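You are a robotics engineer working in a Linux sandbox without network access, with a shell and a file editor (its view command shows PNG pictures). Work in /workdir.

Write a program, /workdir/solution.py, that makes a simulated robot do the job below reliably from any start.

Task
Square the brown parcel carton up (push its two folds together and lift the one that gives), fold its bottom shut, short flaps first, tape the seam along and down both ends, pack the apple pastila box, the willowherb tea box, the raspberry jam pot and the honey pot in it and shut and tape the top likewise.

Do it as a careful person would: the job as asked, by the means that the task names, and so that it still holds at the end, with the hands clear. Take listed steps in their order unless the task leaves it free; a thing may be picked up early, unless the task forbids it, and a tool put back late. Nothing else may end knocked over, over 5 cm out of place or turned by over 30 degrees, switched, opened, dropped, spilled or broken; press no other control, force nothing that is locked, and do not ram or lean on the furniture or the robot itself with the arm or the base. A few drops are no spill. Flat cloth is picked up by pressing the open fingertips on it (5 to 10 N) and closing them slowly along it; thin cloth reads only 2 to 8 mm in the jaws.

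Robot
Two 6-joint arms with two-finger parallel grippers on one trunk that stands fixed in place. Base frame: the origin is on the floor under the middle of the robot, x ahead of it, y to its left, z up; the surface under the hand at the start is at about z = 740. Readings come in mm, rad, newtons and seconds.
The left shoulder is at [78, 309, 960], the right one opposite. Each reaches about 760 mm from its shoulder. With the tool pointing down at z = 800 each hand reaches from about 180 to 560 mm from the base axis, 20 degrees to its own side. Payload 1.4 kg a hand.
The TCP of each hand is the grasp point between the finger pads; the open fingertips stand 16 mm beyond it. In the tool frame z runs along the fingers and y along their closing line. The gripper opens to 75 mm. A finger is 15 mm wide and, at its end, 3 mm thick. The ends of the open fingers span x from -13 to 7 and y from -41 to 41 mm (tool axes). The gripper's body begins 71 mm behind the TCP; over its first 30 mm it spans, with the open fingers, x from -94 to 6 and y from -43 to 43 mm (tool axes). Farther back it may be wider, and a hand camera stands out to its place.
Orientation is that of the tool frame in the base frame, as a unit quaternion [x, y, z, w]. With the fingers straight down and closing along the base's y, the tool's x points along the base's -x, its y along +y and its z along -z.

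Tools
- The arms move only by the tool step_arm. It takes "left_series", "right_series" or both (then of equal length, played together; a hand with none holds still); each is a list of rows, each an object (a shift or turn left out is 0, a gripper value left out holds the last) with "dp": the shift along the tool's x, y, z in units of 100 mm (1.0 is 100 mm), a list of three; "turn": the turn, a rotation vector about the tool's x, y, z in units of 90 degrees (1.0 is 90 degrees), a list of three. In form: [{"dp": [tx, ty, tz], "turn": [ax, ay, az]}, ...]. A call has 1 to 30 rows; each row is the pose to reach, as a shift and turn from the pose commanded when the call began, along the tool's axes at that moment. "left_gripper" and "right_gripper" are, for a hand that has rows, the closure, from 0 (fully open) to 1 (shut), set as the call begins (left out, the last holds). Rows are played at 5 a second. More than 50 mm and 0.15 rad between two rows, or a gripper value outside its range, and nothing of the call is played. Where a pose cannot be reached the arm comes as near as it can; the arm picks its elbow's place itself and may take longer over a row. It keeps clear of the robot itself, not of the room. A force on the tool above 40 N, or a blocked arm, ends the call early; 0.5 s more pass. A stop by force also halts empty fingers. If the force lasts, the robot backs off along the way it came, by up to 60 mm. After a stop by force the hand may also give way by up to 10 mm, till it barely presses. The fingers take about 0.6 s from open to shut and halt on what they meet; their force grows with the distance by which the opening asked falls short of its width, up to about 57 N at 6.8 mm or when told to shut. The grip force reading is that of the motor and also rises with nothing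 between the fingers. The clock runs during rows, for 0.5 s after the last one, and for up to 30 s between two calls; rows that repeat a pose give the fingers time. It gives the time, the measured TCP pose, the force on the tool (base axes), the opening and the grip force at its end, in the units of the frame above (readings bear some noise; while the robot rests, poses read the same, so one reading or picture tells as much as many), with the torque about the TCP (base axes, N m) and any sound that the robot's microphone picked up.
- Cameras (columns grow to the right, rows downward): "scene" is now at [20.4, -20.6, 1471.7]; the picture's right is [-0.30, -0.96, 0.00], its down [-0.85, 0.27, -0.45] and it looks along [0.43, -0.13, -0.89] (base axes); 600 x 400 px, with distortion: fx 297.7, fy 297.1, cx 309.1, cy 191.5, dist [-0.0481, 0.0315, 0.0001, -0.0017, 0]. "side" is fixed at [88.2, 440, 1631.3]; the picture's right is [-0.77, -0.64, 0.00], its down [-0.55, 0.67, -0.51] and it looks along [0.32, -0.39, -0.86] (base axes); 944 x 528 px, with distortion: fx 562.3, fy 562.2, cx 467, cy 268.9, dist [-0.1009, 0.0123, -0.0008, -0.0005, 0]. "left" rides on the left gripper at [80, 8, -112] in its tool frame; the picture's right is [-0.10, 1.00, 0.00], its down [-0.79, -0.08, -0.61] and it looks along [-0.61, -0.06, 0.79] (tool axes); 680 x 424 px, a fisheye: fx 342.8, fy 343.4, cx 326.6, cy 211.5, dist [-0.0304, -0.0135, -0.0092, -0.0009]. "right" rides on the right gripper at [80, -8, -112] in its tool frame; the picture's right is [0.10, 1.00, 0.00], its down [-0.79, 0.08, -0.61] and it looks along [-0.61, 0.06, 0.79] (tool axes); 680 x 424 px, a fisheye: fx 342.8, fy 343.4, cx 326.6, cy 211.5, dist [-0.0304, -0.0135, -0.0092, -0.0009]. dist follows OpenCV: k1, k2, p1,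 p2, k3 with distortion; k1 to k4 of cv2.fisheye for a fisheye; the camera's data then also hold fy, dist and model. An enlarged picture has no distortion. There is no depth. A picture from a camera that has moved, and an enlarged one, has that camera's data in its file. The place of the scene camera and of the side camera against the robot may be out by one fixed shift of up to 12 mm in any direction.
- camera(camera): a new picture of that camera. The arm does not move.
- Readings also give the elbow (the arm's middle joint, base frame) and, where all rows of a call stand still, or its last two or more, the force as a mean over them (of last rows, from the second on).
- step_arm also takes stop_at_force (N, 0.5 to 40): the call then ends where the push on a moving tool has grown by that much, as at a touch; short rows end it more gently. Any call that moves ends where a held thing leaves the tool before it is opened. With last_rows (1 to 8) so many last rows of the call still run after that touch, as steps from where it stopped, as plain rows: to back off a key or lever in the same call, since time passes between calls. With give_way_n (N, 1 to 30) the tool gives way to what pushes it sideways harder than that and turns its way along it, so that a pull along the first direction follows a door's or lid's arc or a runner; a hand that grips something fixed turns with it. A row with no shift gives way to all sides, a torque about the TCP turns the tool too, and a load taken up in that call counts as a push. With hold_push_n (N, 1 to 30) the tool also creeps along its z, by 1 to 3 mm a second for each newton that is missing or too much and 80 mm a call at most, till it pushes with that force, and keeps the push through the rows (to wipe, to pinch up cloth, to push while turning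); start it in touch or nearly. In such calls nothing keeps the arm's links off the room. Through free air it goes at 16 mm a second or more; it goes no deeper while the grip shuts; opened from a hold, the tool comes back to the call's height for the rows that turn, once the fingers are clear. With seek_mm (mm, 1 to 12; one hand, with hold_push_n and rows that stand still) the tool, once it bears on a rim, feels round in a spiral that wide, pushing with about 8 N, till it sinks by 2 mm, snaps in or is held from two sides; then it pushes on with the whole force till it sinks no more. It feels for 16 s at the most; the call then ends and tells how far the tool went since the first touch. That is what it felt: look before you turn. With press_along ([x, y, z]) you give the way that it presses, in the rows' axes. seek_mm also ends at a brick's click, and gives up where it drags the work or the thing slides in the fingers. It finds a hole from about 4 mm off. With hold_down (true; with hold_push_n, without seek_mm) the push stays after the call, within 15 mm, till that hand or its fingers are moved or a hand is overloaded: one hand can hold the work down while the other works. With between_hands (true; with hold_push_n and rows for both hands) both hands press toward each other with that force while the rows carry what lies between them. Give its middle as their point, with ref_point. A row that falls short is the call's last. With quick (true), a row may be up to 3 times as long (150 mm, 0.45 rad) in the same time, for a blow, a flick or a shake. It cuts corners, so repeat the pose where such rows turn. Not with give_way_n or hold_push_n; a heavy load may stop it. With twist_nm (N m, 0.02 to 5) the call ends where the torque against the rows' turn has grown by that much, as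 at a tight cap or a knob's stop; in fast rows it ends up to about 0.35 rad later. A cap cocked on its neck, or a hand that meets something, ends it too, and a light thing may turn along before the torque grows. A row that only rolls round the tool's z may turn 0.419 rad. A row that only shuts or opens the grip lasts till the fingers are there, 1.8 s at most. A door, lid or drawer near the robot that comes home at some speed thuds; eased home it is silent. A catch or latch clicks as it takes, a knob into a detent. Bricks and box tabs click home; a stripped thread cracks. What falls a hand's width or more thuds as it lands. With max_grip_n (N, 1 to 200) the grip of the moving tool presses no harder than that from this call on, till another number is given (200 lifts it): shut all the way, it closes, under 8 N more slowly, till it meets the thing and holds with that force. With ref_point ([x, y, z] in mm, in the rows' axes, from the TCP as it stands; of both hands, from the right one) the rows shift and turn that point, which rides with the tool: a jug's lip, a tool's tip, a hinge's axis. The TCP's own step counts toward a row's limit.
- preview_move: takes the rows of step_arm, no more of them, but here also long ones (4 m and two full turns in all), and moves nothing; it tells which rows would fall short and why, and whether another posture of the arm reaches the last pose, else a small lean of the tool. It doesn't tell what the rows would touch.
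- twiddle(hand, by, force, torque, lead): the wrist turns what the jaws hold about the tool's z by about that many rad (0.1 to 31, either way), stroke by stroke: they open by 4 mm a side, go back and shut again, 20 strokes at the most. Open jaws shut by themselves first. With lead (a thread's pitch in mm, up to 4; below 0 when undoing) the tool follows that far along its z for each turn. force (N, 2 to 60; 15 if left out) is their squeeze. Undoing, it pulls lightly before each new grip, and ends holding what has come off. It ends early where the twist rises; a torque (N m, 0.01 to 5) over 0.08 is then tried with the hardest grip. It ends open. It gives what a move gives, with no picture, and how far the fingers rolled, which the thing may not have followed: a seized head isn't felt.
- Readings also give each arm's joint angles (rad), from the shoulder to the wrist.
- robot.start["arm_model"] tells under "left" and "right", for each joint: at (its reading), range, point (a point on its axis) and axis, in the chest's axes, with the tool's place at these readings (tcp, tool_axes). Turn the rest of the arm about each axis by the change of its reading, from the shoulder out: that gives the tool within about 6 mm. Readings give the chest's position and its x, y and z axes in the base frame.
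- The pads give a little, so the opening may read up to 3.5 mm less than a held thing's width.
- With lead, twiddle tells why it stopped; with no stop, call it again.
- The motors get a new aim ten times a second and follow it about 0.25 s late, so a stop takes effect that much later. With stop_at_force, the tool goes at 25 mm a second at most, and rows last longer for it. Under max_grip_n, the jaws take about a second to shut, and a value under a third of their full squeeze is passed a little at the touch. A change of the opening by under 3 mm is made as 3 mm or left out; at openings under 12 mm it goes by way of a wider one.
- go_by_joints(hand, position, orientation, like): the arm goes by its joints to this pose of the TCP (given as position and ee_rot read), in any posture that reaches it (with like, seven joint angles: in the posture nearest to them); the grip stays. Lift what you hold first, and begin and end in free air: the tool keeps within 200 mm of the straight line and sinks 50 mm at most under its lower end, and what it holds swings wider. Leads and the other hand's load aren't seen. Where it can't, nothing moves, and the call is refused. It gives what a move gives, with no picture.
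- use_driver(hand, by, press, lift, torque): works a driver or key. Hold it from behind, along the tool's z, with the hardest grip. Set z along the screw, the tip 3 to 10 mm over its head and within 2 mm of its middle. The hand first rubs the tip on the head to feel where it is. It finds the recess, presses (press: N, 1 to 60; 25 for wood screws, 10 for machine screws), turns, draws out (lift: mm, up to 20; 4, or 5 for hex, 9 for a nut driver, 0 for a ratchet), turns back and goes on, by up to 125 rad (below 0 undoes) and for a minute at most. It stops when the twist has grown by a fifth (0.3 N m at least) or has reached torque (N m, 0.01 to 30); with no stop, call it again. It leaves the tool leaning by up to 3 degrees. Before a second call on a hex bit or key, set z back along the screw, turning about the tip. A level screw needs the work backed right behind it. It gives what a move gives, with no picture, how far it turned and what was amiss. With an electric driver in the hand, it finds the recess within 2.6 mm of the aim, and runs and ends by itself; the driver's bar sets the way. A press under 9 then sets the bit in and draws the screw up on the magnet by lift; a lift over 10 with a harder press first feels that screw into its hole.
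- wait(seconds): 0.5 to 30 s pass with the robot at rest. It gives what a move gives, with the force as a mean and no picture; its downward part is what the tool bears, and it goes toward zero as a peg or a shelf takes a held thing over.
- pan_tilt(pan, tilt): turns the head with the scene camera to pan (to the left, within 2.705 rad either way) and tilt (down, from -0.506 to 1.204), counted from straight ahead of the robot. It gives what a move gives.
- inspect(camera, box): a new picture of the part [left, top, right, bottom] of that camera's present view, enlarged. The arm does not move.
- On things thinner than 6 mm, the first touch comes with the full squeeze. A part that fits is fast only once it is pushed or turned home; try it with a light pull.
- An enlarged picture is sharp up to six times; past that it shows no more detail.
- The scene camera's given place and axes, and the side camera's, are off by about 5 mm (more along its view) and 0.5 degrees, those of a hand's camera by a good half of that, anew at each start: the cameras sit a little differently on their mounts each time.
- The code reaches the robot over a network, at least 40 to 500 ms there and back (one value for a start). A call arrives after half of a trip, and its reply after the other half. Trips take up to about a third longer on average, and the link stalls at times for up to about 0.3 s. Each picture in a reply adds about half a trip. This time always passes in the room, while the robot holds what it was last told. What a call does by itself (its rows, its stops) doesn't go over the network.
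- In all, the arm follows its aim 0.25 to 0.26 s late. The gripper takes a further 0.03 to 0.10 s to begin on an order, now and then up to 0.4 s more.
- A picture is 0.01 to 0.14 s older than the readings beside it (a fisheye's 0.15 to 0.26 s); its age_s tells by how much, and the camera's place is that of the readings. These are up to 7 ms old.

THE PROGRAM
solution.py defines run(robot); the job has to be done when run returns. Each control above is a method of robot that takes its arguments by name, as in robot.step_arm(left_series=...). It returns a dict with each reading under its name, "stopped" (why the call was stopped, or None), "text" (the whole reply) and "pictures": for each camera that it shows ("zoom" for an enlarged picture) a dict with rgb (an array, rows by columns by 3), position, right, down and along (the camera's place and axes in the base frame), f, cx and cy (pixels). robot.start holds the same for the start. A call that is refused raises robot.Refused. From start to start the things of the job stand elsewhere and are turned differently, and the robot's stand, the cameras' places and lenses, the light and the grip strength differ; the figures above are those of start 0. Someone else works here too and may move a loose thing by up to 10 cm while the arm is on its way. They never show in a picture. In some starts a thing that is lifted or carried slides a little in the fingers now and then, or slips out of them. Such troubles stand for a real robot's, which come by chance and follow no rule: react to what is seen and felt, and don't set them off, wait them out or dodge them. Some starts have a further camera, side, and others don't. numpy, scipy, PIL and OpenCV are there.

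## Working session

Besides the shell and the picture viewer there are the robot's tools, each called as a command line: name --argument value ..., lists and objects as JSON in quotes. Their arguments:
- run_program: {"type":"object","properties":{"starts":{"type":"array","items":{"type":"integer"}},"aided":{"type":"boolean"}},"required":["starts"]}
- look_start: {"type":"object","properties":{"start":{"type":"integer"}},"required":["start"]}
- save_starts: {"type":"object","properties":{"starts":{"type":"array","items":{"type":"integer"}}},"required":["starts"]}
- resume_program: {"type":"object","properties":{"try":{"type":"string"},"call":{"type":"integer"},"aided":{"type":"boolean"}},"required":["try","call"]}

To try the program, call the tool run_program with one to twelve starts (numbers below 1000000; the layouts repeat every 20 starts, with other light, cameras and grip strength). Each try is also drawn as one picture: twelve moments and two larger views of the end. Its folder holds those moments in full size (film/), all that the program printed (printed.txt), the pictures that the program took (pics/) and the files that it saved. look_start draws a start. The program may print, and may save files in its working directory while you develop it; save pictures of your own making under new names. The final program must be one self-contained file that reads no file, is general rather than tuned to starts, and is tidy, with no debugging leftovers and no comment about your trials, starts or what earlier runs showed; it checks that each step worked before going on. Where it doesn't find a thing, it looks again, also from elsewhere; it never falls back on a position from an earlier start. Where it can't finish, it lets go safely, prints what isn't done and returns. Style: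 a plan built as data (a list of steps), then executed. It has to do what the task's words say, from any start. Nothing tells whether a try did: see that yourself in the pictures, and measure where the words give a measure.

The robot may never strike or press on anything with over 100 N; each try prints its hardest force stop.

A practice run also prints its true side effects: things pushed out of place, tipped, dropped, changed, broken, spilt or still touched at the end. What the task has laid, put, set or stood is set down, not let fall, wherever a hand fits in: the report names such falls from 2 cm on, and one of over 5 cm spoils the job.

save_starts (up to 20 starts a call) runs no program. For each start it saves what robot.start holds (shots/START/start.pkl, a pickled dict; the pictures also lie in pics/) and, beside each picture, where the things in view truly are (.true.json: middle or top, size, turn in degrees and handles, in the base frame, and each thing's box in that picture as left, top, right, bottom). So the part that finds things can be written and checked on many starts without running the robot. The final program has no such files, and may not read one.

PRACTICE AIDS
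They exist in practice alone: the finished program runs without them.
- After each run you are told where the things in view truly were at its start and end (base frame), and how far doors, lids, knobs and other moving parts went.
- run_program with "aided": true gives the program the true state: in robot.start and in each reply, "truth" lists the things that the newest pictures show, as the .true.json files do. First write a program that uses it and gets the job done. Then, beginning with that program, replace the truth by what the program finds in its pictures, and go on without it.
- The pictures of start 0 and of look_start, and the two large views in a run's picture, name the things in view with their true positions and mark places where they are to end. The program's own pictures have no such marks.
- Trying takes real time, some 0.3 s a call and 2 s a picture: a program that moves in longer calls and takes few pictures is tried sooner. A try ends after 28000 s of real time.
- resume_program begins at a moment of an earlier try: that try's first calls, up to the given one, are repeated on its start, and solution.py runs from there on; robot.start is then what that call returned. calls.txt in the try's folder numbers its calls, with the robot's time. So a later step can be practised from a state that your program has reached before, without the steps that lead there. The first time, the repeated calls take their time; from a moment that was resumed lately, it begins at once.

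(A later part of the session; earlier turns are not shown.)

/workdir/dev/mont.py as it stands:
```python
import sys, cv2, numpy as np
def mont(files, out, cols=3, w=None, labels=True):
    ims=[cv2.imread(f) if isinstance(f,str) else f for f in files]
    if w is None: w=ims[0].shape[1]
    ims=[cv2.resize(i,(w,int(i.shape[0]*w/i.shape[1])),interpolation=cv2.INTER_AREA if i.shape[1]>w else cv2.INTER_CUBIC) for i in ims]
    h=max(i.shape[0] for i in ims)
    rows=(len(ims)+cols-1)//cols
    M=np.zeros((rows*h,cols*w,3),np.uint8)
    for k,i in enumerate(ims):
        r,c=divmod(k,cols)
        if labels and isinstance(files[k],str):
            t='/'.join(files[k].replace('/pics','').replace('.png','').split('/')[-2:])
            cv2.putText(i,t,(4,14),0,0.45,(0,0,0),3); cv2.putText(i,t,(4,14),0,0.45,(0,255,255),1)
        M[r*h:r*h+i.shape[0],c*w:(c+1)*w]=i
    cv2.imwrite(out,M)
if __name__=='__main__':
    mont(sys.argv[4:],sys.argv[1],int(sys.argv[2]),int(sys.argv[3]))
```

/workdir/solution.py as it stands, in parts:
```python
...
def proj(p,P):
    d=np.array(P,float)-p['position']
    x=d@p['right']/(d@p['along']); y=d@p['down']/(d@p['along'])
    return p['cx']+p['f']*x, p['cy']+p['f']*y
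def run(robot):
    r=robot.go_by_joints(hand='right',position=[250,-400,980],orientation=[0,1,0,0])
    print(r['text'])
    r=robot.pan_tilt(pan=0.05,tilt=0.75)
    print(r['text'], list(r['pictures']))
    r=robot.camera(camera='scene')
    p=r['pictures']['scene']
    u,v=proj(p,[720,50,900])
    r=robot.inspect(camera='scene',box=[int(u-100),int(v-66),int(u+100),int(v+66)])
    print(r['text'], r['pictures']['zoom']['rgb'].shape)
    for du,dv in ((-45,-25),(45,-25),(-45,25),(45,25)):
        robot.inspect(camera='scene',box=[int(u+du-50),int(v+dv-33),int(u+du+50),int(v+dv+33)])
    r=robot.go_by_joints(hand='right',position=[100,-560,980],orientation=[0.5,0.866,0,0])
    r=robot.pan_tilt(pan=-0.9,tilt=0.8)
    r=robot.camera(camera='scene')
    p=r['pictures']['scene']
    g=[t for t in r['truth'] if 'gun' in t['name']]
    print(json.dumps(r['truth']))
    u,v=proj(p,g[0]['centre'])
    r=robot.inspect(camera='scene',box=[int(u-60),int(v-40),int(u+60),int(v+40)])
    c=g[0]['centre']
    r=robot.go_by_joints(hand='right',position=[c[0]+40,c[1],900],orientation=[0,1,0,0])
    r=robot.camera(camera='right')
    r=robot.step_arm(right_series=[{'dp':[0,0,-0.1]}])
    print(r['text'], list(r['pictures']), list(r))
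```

View /workdir/view/a.png

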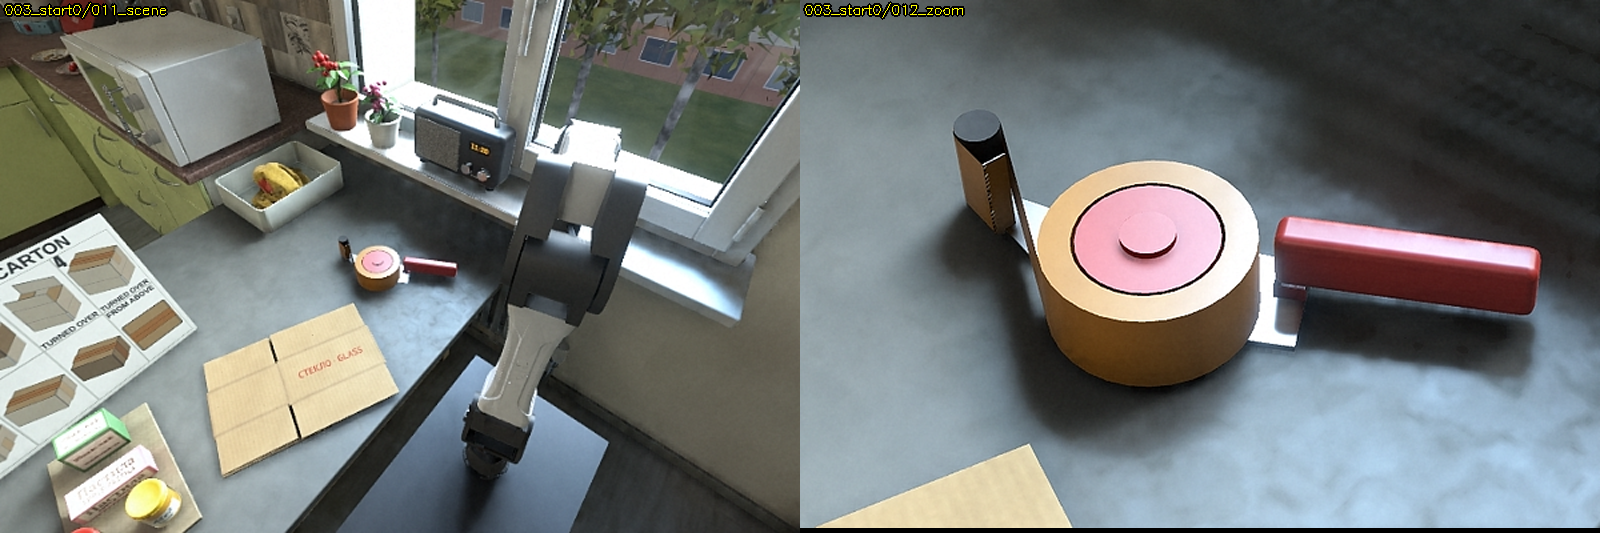

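View /workdir/runs/003_start0/film.png

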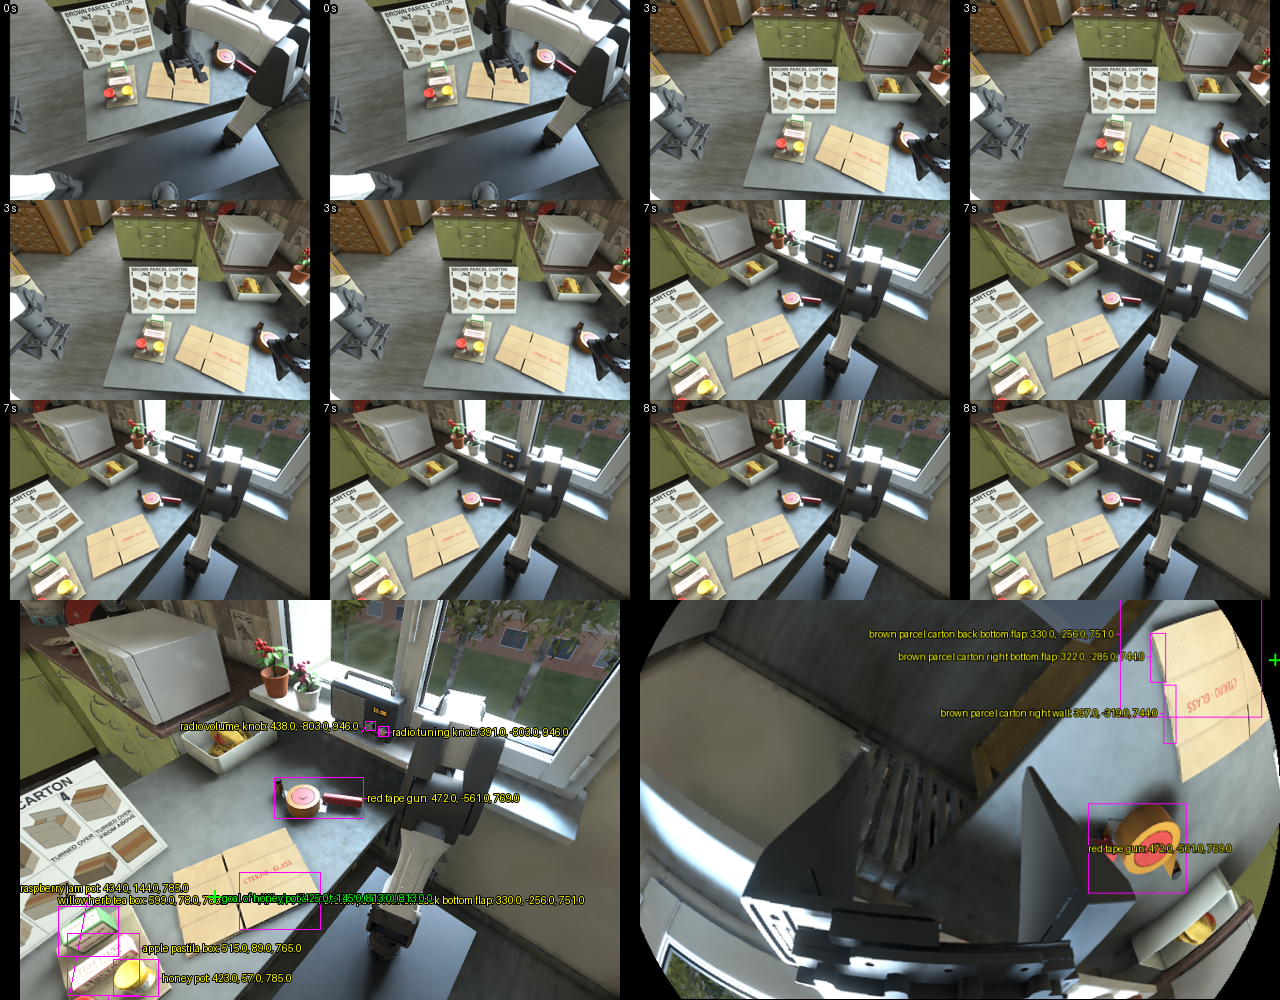

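```bash
cd /workdir && cat > dev/lib0.py <<'E'
import numpy as np, cv2, json, pickle
from scipy.spatial.transform import Rotation as Rot
np.set_printoptions(precision=1,suppress=True,linewidth=200)
HANDS=('left','right')
def V(*a): return np.array(a,float)
def unit(v): v=np.asarray(v,float); return v/np.linalg.norm(v)
def rv(axis,deg): return Rot.from_rotvec(unit(axis)*np.radians(deg)).as_matrix()
X,Y,Z=np.eye(3)
DOWN=Rot.from_quat([0,1,0,0]).as_matrix()
def ori(yaw=0,pitch=90,roll=0):
    """fingers head along yaw, pitched down by pitch, rolled about themselves"""
    return rv(Z,yaw)@rv(Y,pitch-90)@DOWN@rv(Z,roll)
def project(p,P):
    d=np.atleast_2d(P)-p['position']
    x,y,z=d@p['right'],d@p['down'],d@p['along']
    m=p.get('model'); k=p.get('dist')
    if m=='fisheye':
        r=np.hypot(x,y)+1e-9; t=np.arctan2(r,z); s=t*(1+k[0]*t**2+k[1]*t**4+k[2]*t**6+k[3]*t**8)/r
        a,b=x*s,y*s
    else:
        a,b=x/z,y/z
        if m=='radial':
            r2=a*a+b*b; g=1+k[0]*r2+k[1]*r2**2+k[4]*r2**3
            a,b=a*g+2*k[2]*a*b+k[3]*(r2+2*a*a), b*g+k[2]*(r2+2*b*b)+2*k[3]*a*b
    return np.stack([p['cx']+p['f']*a,p['cy']+p.get('fy',p['f'])*b],-1)
class Bot:
    def __init__(s,robot,cmd=None):
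        s.robot=robot; s.r=robot.start; s.T={}; s.n=0; s.log=[]
        s.note(s.r); s.n=0
        s.cmd=cmd or {h:s.meas(h) for h in HANDS}
    def note(s,r):
        s.n+=1
        if 'left_position' in r: s.r=r
        for t in r.get('truth',[]): s.T[t['name'].replace('brown parcel ','')]=dict(t,n=s.n)
        s.log.append({k:v for k,v in r.items() if k not in('pictures','text')})
        if hasattr(s,'cmd'): s.log[-1]['cmd']=dict(s.cmd)
        return r
    def save(s): pickle.dump(s.log,open('log.pkl','wb'))
    def meas(s,h): return np.array(s.r[h+'_position']),Rot.from_quat(s.r[h+'_ee_rot']).as_matrix()
    def force(s,h): return np.array(s.r[h+'_ft_force'])
    def show(s,tag='',hands=HANDS):
        o=f"[{s.n}] {tag}"
        for h in hands:
            p,R=s.meas(h); e=np.degrees(Rot.from_matrix(R@s.cmd[h][1].T).as_rotvec())
            o+=f" | {h[0]} p{p} e{p-s.cmd[h][0]} r{e} F{s.force(h)} o{s.r[h+'_opening']}"
        print(o, s.r['stopped'] or '')
    def joints(s,h,p,R):
        r=s.robot.go_by_joints(hand=h,position=list(map(float,p)),orientation=Rot.from_matrix(R).as_quat().tolist())
        s.cmd[h]=(np.array(p,float),R); return s.note(r)
    def move(s,left=None,right=None,step=40,turn=0.14,grip={},hold=0,**kw):
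        way={h:(w if isinstance(w,list) else [w]) for h,w in (('left',left),('right',right)) if w is not None}
        for h in grip: way.setdefault(h,[s.cmd[h]])
        N=max(map(len,way.values())); rows={h:[] for h in way}; last=dict(s.cmd)
        for i in range(N):
            seg={}
            for h,w in way.items():
                p,R=w[min(i,len(w)-1)]; p=np.array(p,float); R=last[h][1] if R is None else R
                seg[h]=(last[h][0],last[h][1],p-last[h][0],Rot.from_matrix(last[h][1].T@R).as_rotvec()); last[h]=(p,R)
            n=int(max(1,*[np.ceil(max(np.linalg.norm(d)/step,np.linalg.norm(w)/turn)) for _,_,d,w in seg.values()]))
            for h,(p,R,d,w) in seg.items():
                rows[h]+=[(p+d*k/n,R@Rot.from_rotvec(w*k/n).as_matrix()) for k in range(1,n+1)]
        for h in rows: rows[h]+=[rows[h][-1]]*hold
        n=len(next(iter(rows.values())))
        for a in range(0,n,30):
            args=dict(kw)
            for h in rows:
                p0,R0=s.cmd[h]
                args[h+'_series']=[{'dp':(R0.T@(p-p0)/100).tolist(),'turn':(Rot.from_matrix(R0.T@R).as_rotvec()/(np.pi/2)).tolist()} for p,R in rows[h][a:a+30]]
                if h in grip: args[h+'_gripper']=float(grip[h])
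            r=s.robot.step_arm(**args)
            for h in rows: s.cmd[h]=rows[h][a:a+30][-1]
            s.note(r)
            extra=[l for l in r['text'].split('\n') if not l.startswith(('clock','left_','right_','chest','head'))]
            if extra: print('   >>',extra)
            if r['stopped']:
                for h in rows: s.cmd[h]=s.meas(h)
                break
        return r
    def cam(s,c): return s.note(s.robot.camera(camera=c))['pictures'][c]
    def head(s,P):
        d=np.array(P,float)-V(0,0,1472)
        return s.note(s.robot.pan_tilt(pan=float(np.arctan2(d[1],d[0])),tilt=float(min(1.2,np.arctan2(-d[2],np.hypot(d[0],d[1]))))))
    def zoom(s,c,pic,P,k=4):
        u,v=project(pic,np.array(P,float))[0]; H,W=pic['rgb'].shape[:2]; w,h=W/k/2,H/k/2
        u=np.clip(u,w,W-w); v=np.clip(v,h,H-h)
        return s.note(s.robot.inspect(camera=c,box=[int(u-w),int(v-h),int(u+w),int(v+h)]))['pictures']['zoom']
E
cat > mk.sh <<'E'
#!/bin/bash
cd /workdir; cat "$@" > solution.py; python3 -m py_compile solution.py
E
chmod +x mk.sh
cat > dev/e1.py <<'E'
def run(robot):
    import os; print(os.getcwd(), os.path.exists('/workdir/dev/lib0.py'))
    b=Bot(robot)
    b.joints('right',[420,-440,900],ori(-30,60)); b.show()
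    r=b.move(right=([540,-460,850],ori(-30,60))); b.show(); print(list(r), list(r['pictures']))
    print(robot.preview_move(right_series=[{'dp':[0,0,0.1]}]))
    print(robot.preview_move(right_series=[{'dp':[0,0,4]}]))
    p=b.cam('right'); b.zoom('right',p,[575,-500,770],3)
    r=b.move(right=([560,-380,830],ori(-70,45))); b.show()
    p=b.cam('right'); b.zoom('right',p,[590,-500,770],3)
    b.move(right=[([500,-380,920],ori(-30,45)),([400,-150,1050],ori(70,0))]); b.show()
    b.head([400,-200,1050]); p=b.cam('scene'); b.zoom('scene',p,[380,-220,1070],2.6)
    b.move(right=[([400,-150,1050],ori(70,0,90))]); b.show()
    b.zoom('scene',p,[380,-220,1070],2.6)
    b.move(right=[([400,-150,1050],ori(70,0,45))]); b.show()
    b.zoom('scene',p,[380,-220,1070],2.6)
    b.move(right=[([400,-150,1050],ori(70,0,-45))]); b.show()
    b.zoom('scene',p,[380,-220,1070],2.6)
    b.save()
E
./mk.sh dev/lib0.py dev/e1.py
```

```text
(no output)
```

run_program --starts '[0]' --aided true

```text
start 0: the program ran to its end; ended at 20 s after 19 calls; force stops 0; side effects: none; picture: runs/004_start0/film.png
truly, at the start (base frame, mm): brown parcel carton middle [466.0, -163.0, 742.0], turned -114.0 degrees; apple pastila box middle [515.0, 89.0, 765.0], turned -97.0 degrees; brown parcel carton inside top [425.0, -145.0, 813.0], turned -114.0 degrees; willowherb tea box middle [599.0, 78.0, 783.0], turned -97.0 degrees; raspberry jam pot middle [434.0, 144.0, 785.0], turned -97.0 degrees; honey pot middle [423.0, 57.0, 785.0], turned -97.0 degrees; brown parcel carton back bottom flap middle [330.0, -256.0, 751.0], turned to 0.0 degrees (shut 90.0, open 0.0); brown parcel carton front bottom flap middle [387.0, -128.0, 742.0], turned to 0.0 degrees (shut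 90.0, open 0.0); brown parcel carton right bottom flap middle [322.0, -285.0, 744.0], turned to -0.0 degrees (shut 90.0, open 0.0); brown parcel carton left bottom flap middle [403.0, -102.0, 748.0], turned to 0.0 degrees (shut 90.0, open 0.0); brown parcel carton back wall middle [410.0, -291.0, 751.0], turned to 178.0 degrees (shut 90.0, open 0.0); brown parcel carton left wall middle [478.0, -136.0, 748.0], turned to 2.0 degrees (shut 90.0, open 0.0); brown parcel carton back top flap middle [489.0, -326.0, 751.0], turned to 0.0 degrees (shut 90.0, open 0.0); brown parcel carton front top flap middle [545.0, -198.0, 742.0], turned to 0.0 degrees (shut 90.0, open 0.0); brown parcel carton left top flap middle [553.0, -169.0, 748.0], turned to 0.0 degrees (shut 90.0, open 0.0); parcel goods board middle [508.0, 90.0, 744.0], turned -97.0 degrees
truly, at the end (base frame, mm): brown parcel carton middle [466.0, -163.0, 742.0], turned -114.0 degrees; apple pastila box middle [515.0, 89.0, 765.0], turned -97.0 degrees; brown parcel carton inside top [425.0, -145.0, 813.0], turned -114.0 degrees; willowherb tea box middle [599.0, 78.0, 783.0], turned -97.0 degrees; raspberry jam pot middle [434.0, 144.0, 785.0], turned -97.0 degrees; honey pot middle [423.0, 57.0, 785.0], turned -97.0 degrees; brown parcel carton left bottom flap middle [403.0, -102.0, 748.0], turned to 0.0 degrees (shut 90.0, open 0.0); brown parcel carton left wall middle [478.0, -136.0, 748.0], turned to 2.0 degrees (shut 90.0, open 0.0); brown parcel carton front bottom flap middle [387.0, -128.0, 742.0], turned to 0.0 degrees (shut 90.0, open 0.0); brown parcel carton back bottom flap middle [330.0, -256.0, 751.0], turned to 0.0 degrees (shut 90.0, open 0.0); brown parcel carton back wall middle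 [410.0, -291.0, 751.0], turned to 178.0 degrees (shut 90.0, open 0.0); brown parcel carton left top flap middle [553.0, -169.0, 748.0], turned to 0.0 degrees (shut 90.0, open 0.0); brown parcel carton front top flap middle [545.0, -198.0, 742.0], turned to 0.0 degrees (shut 90.0, open 0.0); brown parcel carton right bottom flap middle [322.0, -285.0, 744.0], turned to -0.0 degrees (shut 90.0, open 0.0); brown parcel carton back top flap middle [489.0, -326.0, 751.0], turned to 0.0 degrees (shut 90.0, open 0.0); parcel goods board middle [508.0, 90.0, 744.0], turned -97.0 degrees
truly, parts that move: brown parcel carton back bottom flap turns from 90 (shut) to 0 (open) degrees: 0 at the start, 0 to 0 on the way, 0 at the end; brown parcel carton front bottom flap turns from 90 (shut) to 0 (open) degrees: 0 at the start, 0 to 0 on the way, 0 at the end; brown parcel carton right bottom flap turns from 90 (shut) to 0 (open) degrees: -0 at the start, -0 to -0 on the way, -0 at the end; brown parcel carton left bottom flap turns from 90 (shut) to 0 (open) degrees: 0 at the start, 0 to 0 on the way, 0 at the end; brown parcel carton back wall turns from 90 (shut) to 0 (open) degrees: 178 at the start, 178 to 178 on the way, 178 at the end; brown parcel carton left wall turns from 90 (shut) to 0 (open) degrees: 2 at the start, 2 to 2 on the way, 2 at the end; brown parcel carton back top flap turns from 90 (shut) to 0 (open) degrees: 0 at the start, 0 to 0 on the way, 0 at the end; brown parcel carton front top flap turns from 90 (shut) to 0 (open) degrees: 0 at the start, 0 to 0 on the way, 0 at the end
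43.0]], 'moves': 'turns', 'axis': [0.4, 0.91, -0.03], 'pivot': [355.0, -300.0, 744.0], 'now': -0.0, 'shut_open': [90.0, 0.0]}, {'name': 'brown parcel carton left top flap', 'centre': [553.0, -169.0, 748.0], 'handles': [[578.0, -180.0, 748.0]], 'moves': 'turns', 'axis': [0.4, 0.91, -0.03], 'pivot': [521.0, -154.0, 748.0], 'now': 0.0, 'shut_open': [90.0, 0.0]}, {'name': 'brown parcel carton back bottom flap', 'centre': [330.0, -256.0, 751.0], 'handles': [[293.0, -275.0, 751.0]], 'moves': 'turns', 'axis': [-0.4, -0.92, 0.0], 'pivot': [363.0, -271.0, 751.0], 'now': 0.0, 'shut_open': [90.0, 0.0]}, {'name': 'brown parcel carton left wall', 'centre': [478.0, -136.0, 748.0], 'moves': 'turns', 'axis': [-0.92, 0.4, 0.0], 'pivot': [450.0, -200.0, 749.0], 'now': 2.0, 'shut_open': [90.0, 0.0]}, {'name': 'brown parcel carton front bottom flap', 'centre': [387.0, -128.0, 742.0], 'handles': [[375.0, -88.0, 742.0]], 'moves': 'turns', 'axis': [0.4, 0.92, 0.0], 'pivot': [420.0, -143.0, 742.0], 'now': 0.0, 'shut_open': [90.0, 0.0]}, {'name': 'brown parcel carton left bottom flap', 'centre': [403.0, -102.0, 748.0], 'handles': [[369.0, -112.0, 749.0]], 'moves': 'turns', 'axis': [-0.4, -0.91, 0.03], 'pivot': [435.0, -117.0, 748.0], 'now': 0.0, 'shut_open': [90.0, 0.0]}], 'pictures': {}}
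   >> ["right joints allow a turn about the tool's z of: [0.873, -3.316]"]
[5]  | l p[274.6 441.6 970.7] e[0. 0. 0.] r[-0.   0.  -0.1] F[-0.2  0.2 -0.5] o75.0 | r p[ 560.  -380.2  834.2] e[ 0.  -0.2  4.2] r[ 0.1 -0.7  0.2] F[-4.1 -0.9  0.3] o75.0 
   >> ["right joints allow a turn about the tool's z of: [2.094, -1.92]"]
[8]  | l p[274.6 441.6 970.7] e[0. 0. 0.] r[0. 0. 0.] F[ 0.3  0.4 -0.6] o75.0 | r p[ 399.4 -151.9 1048.6] e[-0.6 -1.9 -1.4] r[ 0.  -0.  -0.7] F[0.4 0.7 0.9] o75.0 
   >> ["right joints allow a turn about the tool's z of: [0.524, -3.491]"]
[12]  | l p[274.6 441.6 970.7] e[0. 0. 0.] r[-0.   0.  -0.1] F[-0.7  0.8  1.1] o75.0 | r p[ 401.1 -149.2 1054.1] e[1.1 0.8 4.1] r[-0.4 -1.3 -0.3] F[-0.3 -0.6  0.7] o75.0 
   >> ["right joints allow a turn about the tool's z of: [1.222, -2.793]"]
[14]  | l p[274.6 441.6 970.7] e[0. 0. 0.] r[-0.   0.  -0.1] F[-0.6 -0.7  0.3] o75.0 | r p[ 401.5 -150.9 1047.4] e[ 1.5 -0.9 -2.6] r[0.3 1.  0.1] F[ 1.3 -0.3 -0.1] o75.0 
   >> ["right joints allow a turn about the tool's z of: [2.793, -1.222]"]
[16]  | l p[274.6 441.6 970.7] e[0. 0. 0.] r[0. 0. 0.] F[0.5 0.3 0.6] o75.0 | r p[ 401.4 -150.7 1049.7] e[ 1.4 -0.7 -0.3] r[0.1 0.3 0.2] F[ 2.6 -0.2 -0.5] o75.0
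```

```bash
cd /workdir; cut -c1-400 runs/004_start0/printed.txt | head -8; python3 dev/mont.py view/a.png 2 800 $(ls runs/004_start0/pics/*.png | grep -v 000_)
```

```text
/workdir/runs/004_start0 True
[1]  | l p[274.7 441.5 970.7] e[ 0.1 -0.1  0. ] r[-0.   0.  -0.1] F[-0.5  0.3 -0.8] o75.0 | r p[ 423.7 -438.9  906.6] e[3.7 1.1 6.6] r[ 0.1 -1.1  0.2] F[-0.3  0.9  1. ] o75.0 
   >> ["right joints allow a turn about the tool's z of: [1.92, -2.269]"]
[2]  | l p[274.6 441.6 970.7] e[0. 0. 0.] r[-0.   0.  -0.1] F[-0.4  0.2 -0.1] o75.0 | r p[ 539.4 -461.3  854.1] e[-0.6 -1.3  4.1] r[ 0.1 -0.6  0.6] F[-4.7  1.   0.5] o75.0 
['stopped', 'text', 'clock', 'left_position', 'left_ee_rot', 'left_ft_force', 'left_ft_torque', 'left_opening', 'left_finger_force', 'left_joint angles', 'left_elbow', 'right_position', 'right_ee_rot', 'right_ft_force', 'right_ft_torque', 'right_opening', 'right_finger_force', 'right_joint angles', 'right_elbow', "right joints allow a turn about the tool's z of", 'chest position', 'chest axes', 'h
{'stopped': None, 'text': 'every row is in reach', 'every row is in reach': '', 'truth': [{'name': 'brown parcel carton', 'centre': [466.0, -163.0, 742.0], 'size': [200.0, 101.0, 4.0], 'yaw': -114.0, 'tilt': 0, 'foot_top_z': [740.0, 743.0]}, {'name': 'apple pastila box', 'centre': [515.0, 89.0, 765.0], 'size': [110.0, 45.0, 35.0], 'yaw': -97.0, 'tilt': 0, 'foot_top_z': [748.0, 783.0]}, {'name': 'b
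{'stopped': None, 'text': 'right hand would fall short: row 1 (row 1: the arm is stretched; short by 182.0 mm and 0.0 rad; no clear posture reaches the last pose from here)', 'right hand would fall short': 'row 1 (row 1: the arm is stretched; short by 182.0 mm and 0.0 rad; no clear posture reaches the last pose from here)', 'truth': [{'name': 'brown parcel carton', 'centre': [466.0, -163.0, 742.0]
   >> ["right joints allow a turn about the tool's z of: [0.873, -3.316]"]
```

View /workdir/view/a.png

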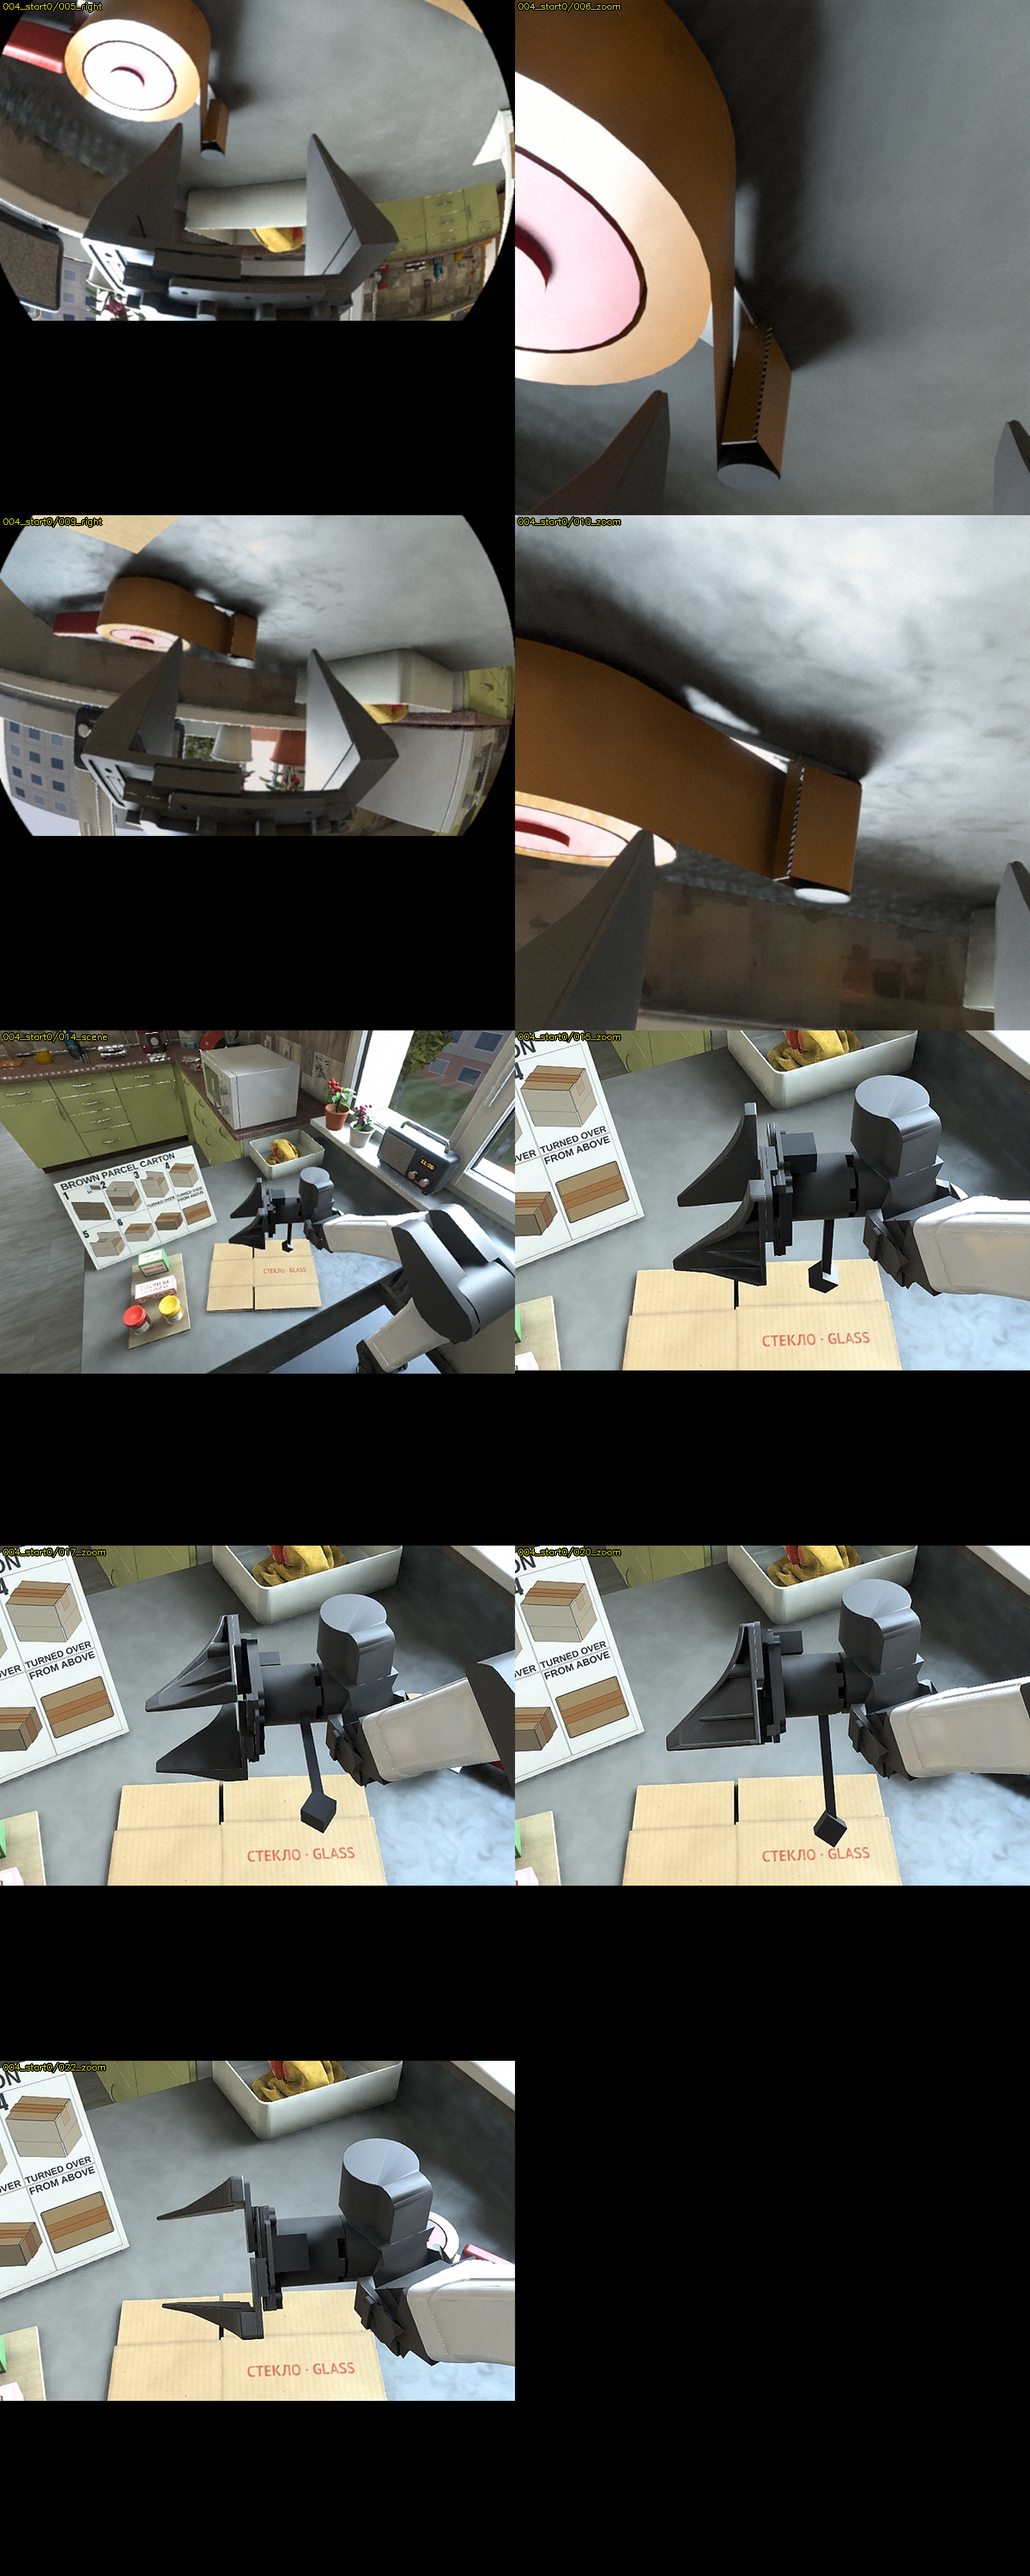

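```bash
cd /workdir && sed -n 5p runs/004_start0/printed.txt | cut -c380-; cat > dev/vis0.py <<'E'
import sys; sys.path.insert(0,'/workdir/dev')
from lib0 import *
def load(f):
    p=json.load(open(f.replace('.png','.json')))
    p={k:(np.array(v) if isinstance(v,list) else v) for k,v in p.items()}
    p['rgb']=cv2.imread(f)[:,:,::-1].copy(); return p
def ortho(p,o,ex,ey,xr,yr,s):
    xs=np.arange(xr[0],xr[1],1/s); ys=np.arange(yr[1],yr[0],-1/s)
    G=np.array(o)+xs[None,:,None]*ex+ys[:,None,None]*ey
    uv=project(p,G.reshape(-1,3)).reshape(len(ys),len(xs),2).astype(np.float32)
    return cv2.remap(p['rgb'][:,:,::-1],uv[...,0],uv[...,1],cv2.INTER_CUBIC)
def grid(im,xr,yr,s,d):
    for x in range(int(np.ceil(xr[0]/d))*d,xr[1],d):
        u=int((x-xr[0])*s); cv2.putText(im,str(x),(u-8,10),0,0.33,(0,255,255),1)
        for y in range(int(np.ceil(yr[0]/d))*d,yr[1],d):
            v=int((yr[1]-y)*s); cv2.circle(im,(u,v),1,(0,255,0),-1); cv2.putText(im,str(y),(0,v+3),0,0.33,(0,255,255),1)
    return im
E
python3 - <<'E'
import sys; sys.path.insert(0,'/workdir/dev')
from vis0 import *
p=load('runs/003_start0/pics/012_zoom.png'); print({k:v for k,v in p.items() if k!='rgb'})
R=rv(Z,29); xr,yr=(-170,180),(-100,100)
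a=grid(ortho(p,[472,-561,795],R[:,0],R[:,1],xr,yr,3),xr,yr,3,20)
p=load('runs/003_start0/pics/003_scene.png'); xr,yr=(-400,900),(100,1000)
b=grid(ortho(p,[0,0,740],-Y,X,xr,yr,0.6667),xr,yr,0.6667,100)
cv2.imwrite('view/a.png',np.hstack([a,b[:600]]))
E
```

```text
on', 'chest axes', 'head pan, tilt', 'truth', 'pictures'] []
{'position': array([  10.9,  -71.8, 1496.9]), 'right': array([-0.8, -0.6,  0. ]), 'down': array([-0.4,  0.6, -0.7]), 'along': array([ 0.4, -0.5, -0.7]), 'f': 1465.4, 'cx': 389.2, 'cy': 155.8, 'age_s': 0.036}
```

View /workdir/view/a.png

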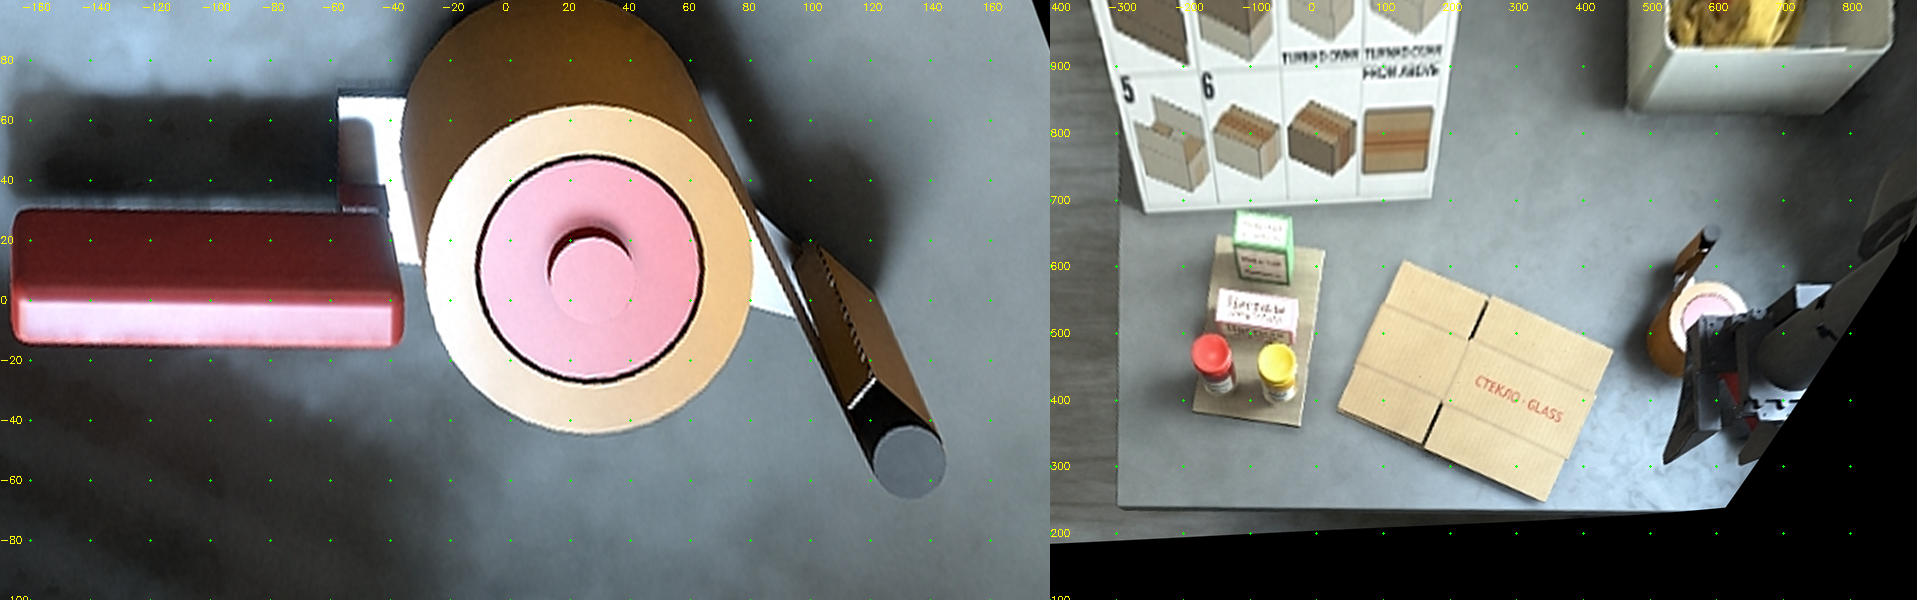

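```bash
cd /workdir && sed -i "s/l.startswith(('clock','left_','right_','chest','head'))/l.startswith(('clock','left_','right_','chest','head','left joints','right joints'))/" dev/lib0.py && cat >> dev/lib0.py <<'E'
def state(b):
    T=b.T; o=''
    for k,t in T.items():
        if t['n']!=b.n: continue
        if 'now' in t and 'carton' in k: o+=' '+''.join(w[0] for w in k.split()[1:])+f"={t['now']:.0f}"
    c=T['carton']; return f"c{c['centre']} yaw{c['yaw']} tilt{c['tilt']}"+o
E
cat > dev/e2.py <<'E'
def run(robot):
    b=Bot(robot)
    c=b.T['carton']; Rc=rv(Z,c['yaw']+90); C=V(*c['centre'][:2],740)
    W=lambda x,y,z: C+Rc@V(x,y,z)
    RL=Rc@rv(X,-20)@ori(0,90); RR=Rc@rv(X,25)@ori(0,90)
    tip=lambda P,R:(P-R@V(-3,0,16),R)
    b.head([430,-200,780])
    b.move(left=[tip(W(0,125,200),RL),tip(W(0,125,20),RL)],right=[tip(W(0,-265,200),RR),tip(W(0,-265,20),RR)],grip=dict(left=1,right=1)); b.show()
    for z in (10,5,0,-5,-10,-20,-30,-5):
        b.move(left=tip(W(0,125,z),RL),right=tip(W(0,-265,z),RR),hold=3); b.show(z)
    p=b.cam('scene'); b.zoom('scene',p,W(0,-70,0),2.5)
    for d in (10,0,-5,-10,-15):
        b.move(left=tip(W(0,104+d,-2),RL),right=tip(W(0,-244-d,-2),RR),hold=3); b.show(d); print(state(b))
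    b.zoom('scene',p,W(0,-70,0),2.5)
    for a in (5,10,20,30,45,60,75,90):
        r=np.radians(a); low=min(20,a/3)
        b.move(left=tip(W(0,104-15+a/9,-2),RL),right=tip(W(0,-104+15-a/9-140*np.cos(r)+low*0.25,140*np.sin(r)-low),RR),step=8); b.show(a); print(state(b))
        if a in(30,90): b.zoom('scene',p,W(0,-70,0),2.5)
    b.move(right=tip(W(0,-220,100),RR),step=10); print(state(b))
    b.note(robot.wait(seconds=3)); print(state(b))
    b.zoom('scene',p,W(0,-70,0),2.5)
    b.save(); print(' '*3000)
E
./mk.sh dev/lib0.py dev/e2.py
```

```text
(no output)
```

run_program --starts '[1]' --aided true

```text
start 1: the program ran to its end; ended at 43 s after 31 calls; force stops 0; side effects: none; picture: runs/005_start1/film.png
truly, at the start (base frame, mm): brown parcel carton middle [449.0, -173.0, 742.0], turned -90.0 degrees; apple pastila box middle [503.0, 98.0, 765.0], turned -104.0 degrees; brown parcel carton inside top [404.0, -173.0, 813.0], turned -90.0 degrees; willowherb tea box middle [584.0, 79.0, 783.0], turned -104.0 degrees; raspberry jam pot middle [428.0, 162.0, 785.0], turned -104.0 degrees; honey pot middle [407.0, 76.0, 785.0], turned -104.0 degrees; brown parcel carton left bottom flap middle [366.0, -143.0, 748.0], turned to 0.0 degrees (shut 90.0, open 0.0); brown parcel carton front bottom flap middle [362.0, -173.0, 742.0], turned to 0.0 degrees (shut 90.0, open 0.0); brown parcel carton left wall middle [449.0, -143.0, 748.0], turned to 2.0 degrees (shut 90.0, open 0.0); brown parcel carton back bottom flap middle [362.0, -313.0, 751.0], turned to 0.0 degrees (shut 90.0, open 0.0); brown parcel carton back wall middle [448.0, -313.0, 751.0], turned to 178.0 degrees (shut 90.0, open 0.0); brown parcel carton left top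 flap middle [531.0, -143.0, 748.0], turned to 0.0 degrees (shut 90.0, open 0.0); brown parcel carton front top flap middle [535.0, -174.0, 742.0], turned to 0.0 degrees (shut 90.0, open 0.0); brown parcel carton back top flap middle [535.0, -313.0, 751.0], turned to 0.0 degrees (shut 90.0, open 0.0); parcel goods board middle [495.0, 100.0, 744.0], turned -104.0 degrees
truly, at the end (base frame, mm): brown parcel carton middle [449.0, -173.0, 742.0], turned -90.0 degrees; apple pastila box middle [503.0, 98.0, 765.0], turned -104.0 degrees; brown parcel carton inside top [404.0, -173.0, 813.0], turned -90.0 degrees; willowherb tea box middle [584.0, 79.0, 783.0], turned -104.0 degrees; raspberry jam pot middle [428.0, 162.0, 785.0], turned -104.0 degrees; honey pot middle [407.0, 76.0, 785.0], turned -104.0 degrees; parcel goods board middle [495.0, 100.0, 744.0], turned -104.0 degrees; brown parcel carton left wall middle [449.0, -143.0, 748.0], turned to 2.0 degrees (shut 90.0, open 0.0); brown parcel carton left bottom flap middle [366.0, -143.0, 748.0], turned to 0.0 degrees (shut 90.0, open 0.0); brown parcel carton back wall middle [448.0, -313.0, 751.0], turned to 178.0 degrees (shut 90.0, open 0.0); brown parcel carton back bottom flap middle [362.0, -313.0, 751.0], turned to 0.0 degrees (shut 90.0, open 0.0); brown parcel carton left top flap middle [531.0, -143.0, 748.0], turned to 0.0 degrees (shut 90.0, open 0.0); brown parcel carton front bottom flap middle [362.0, -173.0, 742.0], turned to 0.0 degrees (shut 90.0, open 0.0); brown parcel carton back top flap middle [535.0, -313.0, 751.0], turned to 0.0 degrees (shut 90.0, open 0.0); brown parcel carton front top flap middle [535.0, -174.0, 742.0], turned to 0.0 degrees (shut 90.0, open 0.0); red tape gun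 middle [466.0, -557.0, 769.0], turned 10.0 degrees
truly, parts that move: brown parcel carton left bottom flap turns from 90 (shut) to 0 (open) degrees: 0 at the start, 0 to 0 on the way, 0 at the end; brown parcel carton front bottom flap turns from 90 (shut) to 0 (open) degrees: 0 at the start, 0 to 0 on the way, 0 at the end; brown parcel carton left wall turns from 90 (shut) to 0 (open) degrees: 2 at the start, 2 to 2 on the way, 2 at the end; brown parcel carton back bottom flap turns from 90 (shut) to 0 (open) degrees: 0 at the start, 0 to 0 on the way, 0 at the end; brown parcel carton back wall turns from 90 (shut) to 0 (open) degrees: 178 at the start, 178 to 178 on the way, 178 at the end; brown parcel carton left top flap turns from 90 (shut) to 0 (open) degrees: 0 at the start, 0 to 0 on the way, 0 at the end; brown parcel carton front top flap turns from 90 (shut) to 0 (open) degrees: 0 at the start, 0 to 0 on the way, 0 at the end; brown parcel carton back top flap turns from 90 (shut) to 0 (open) degrees: 0 at the start, 0 to 0 on the way, 0 at the end
```

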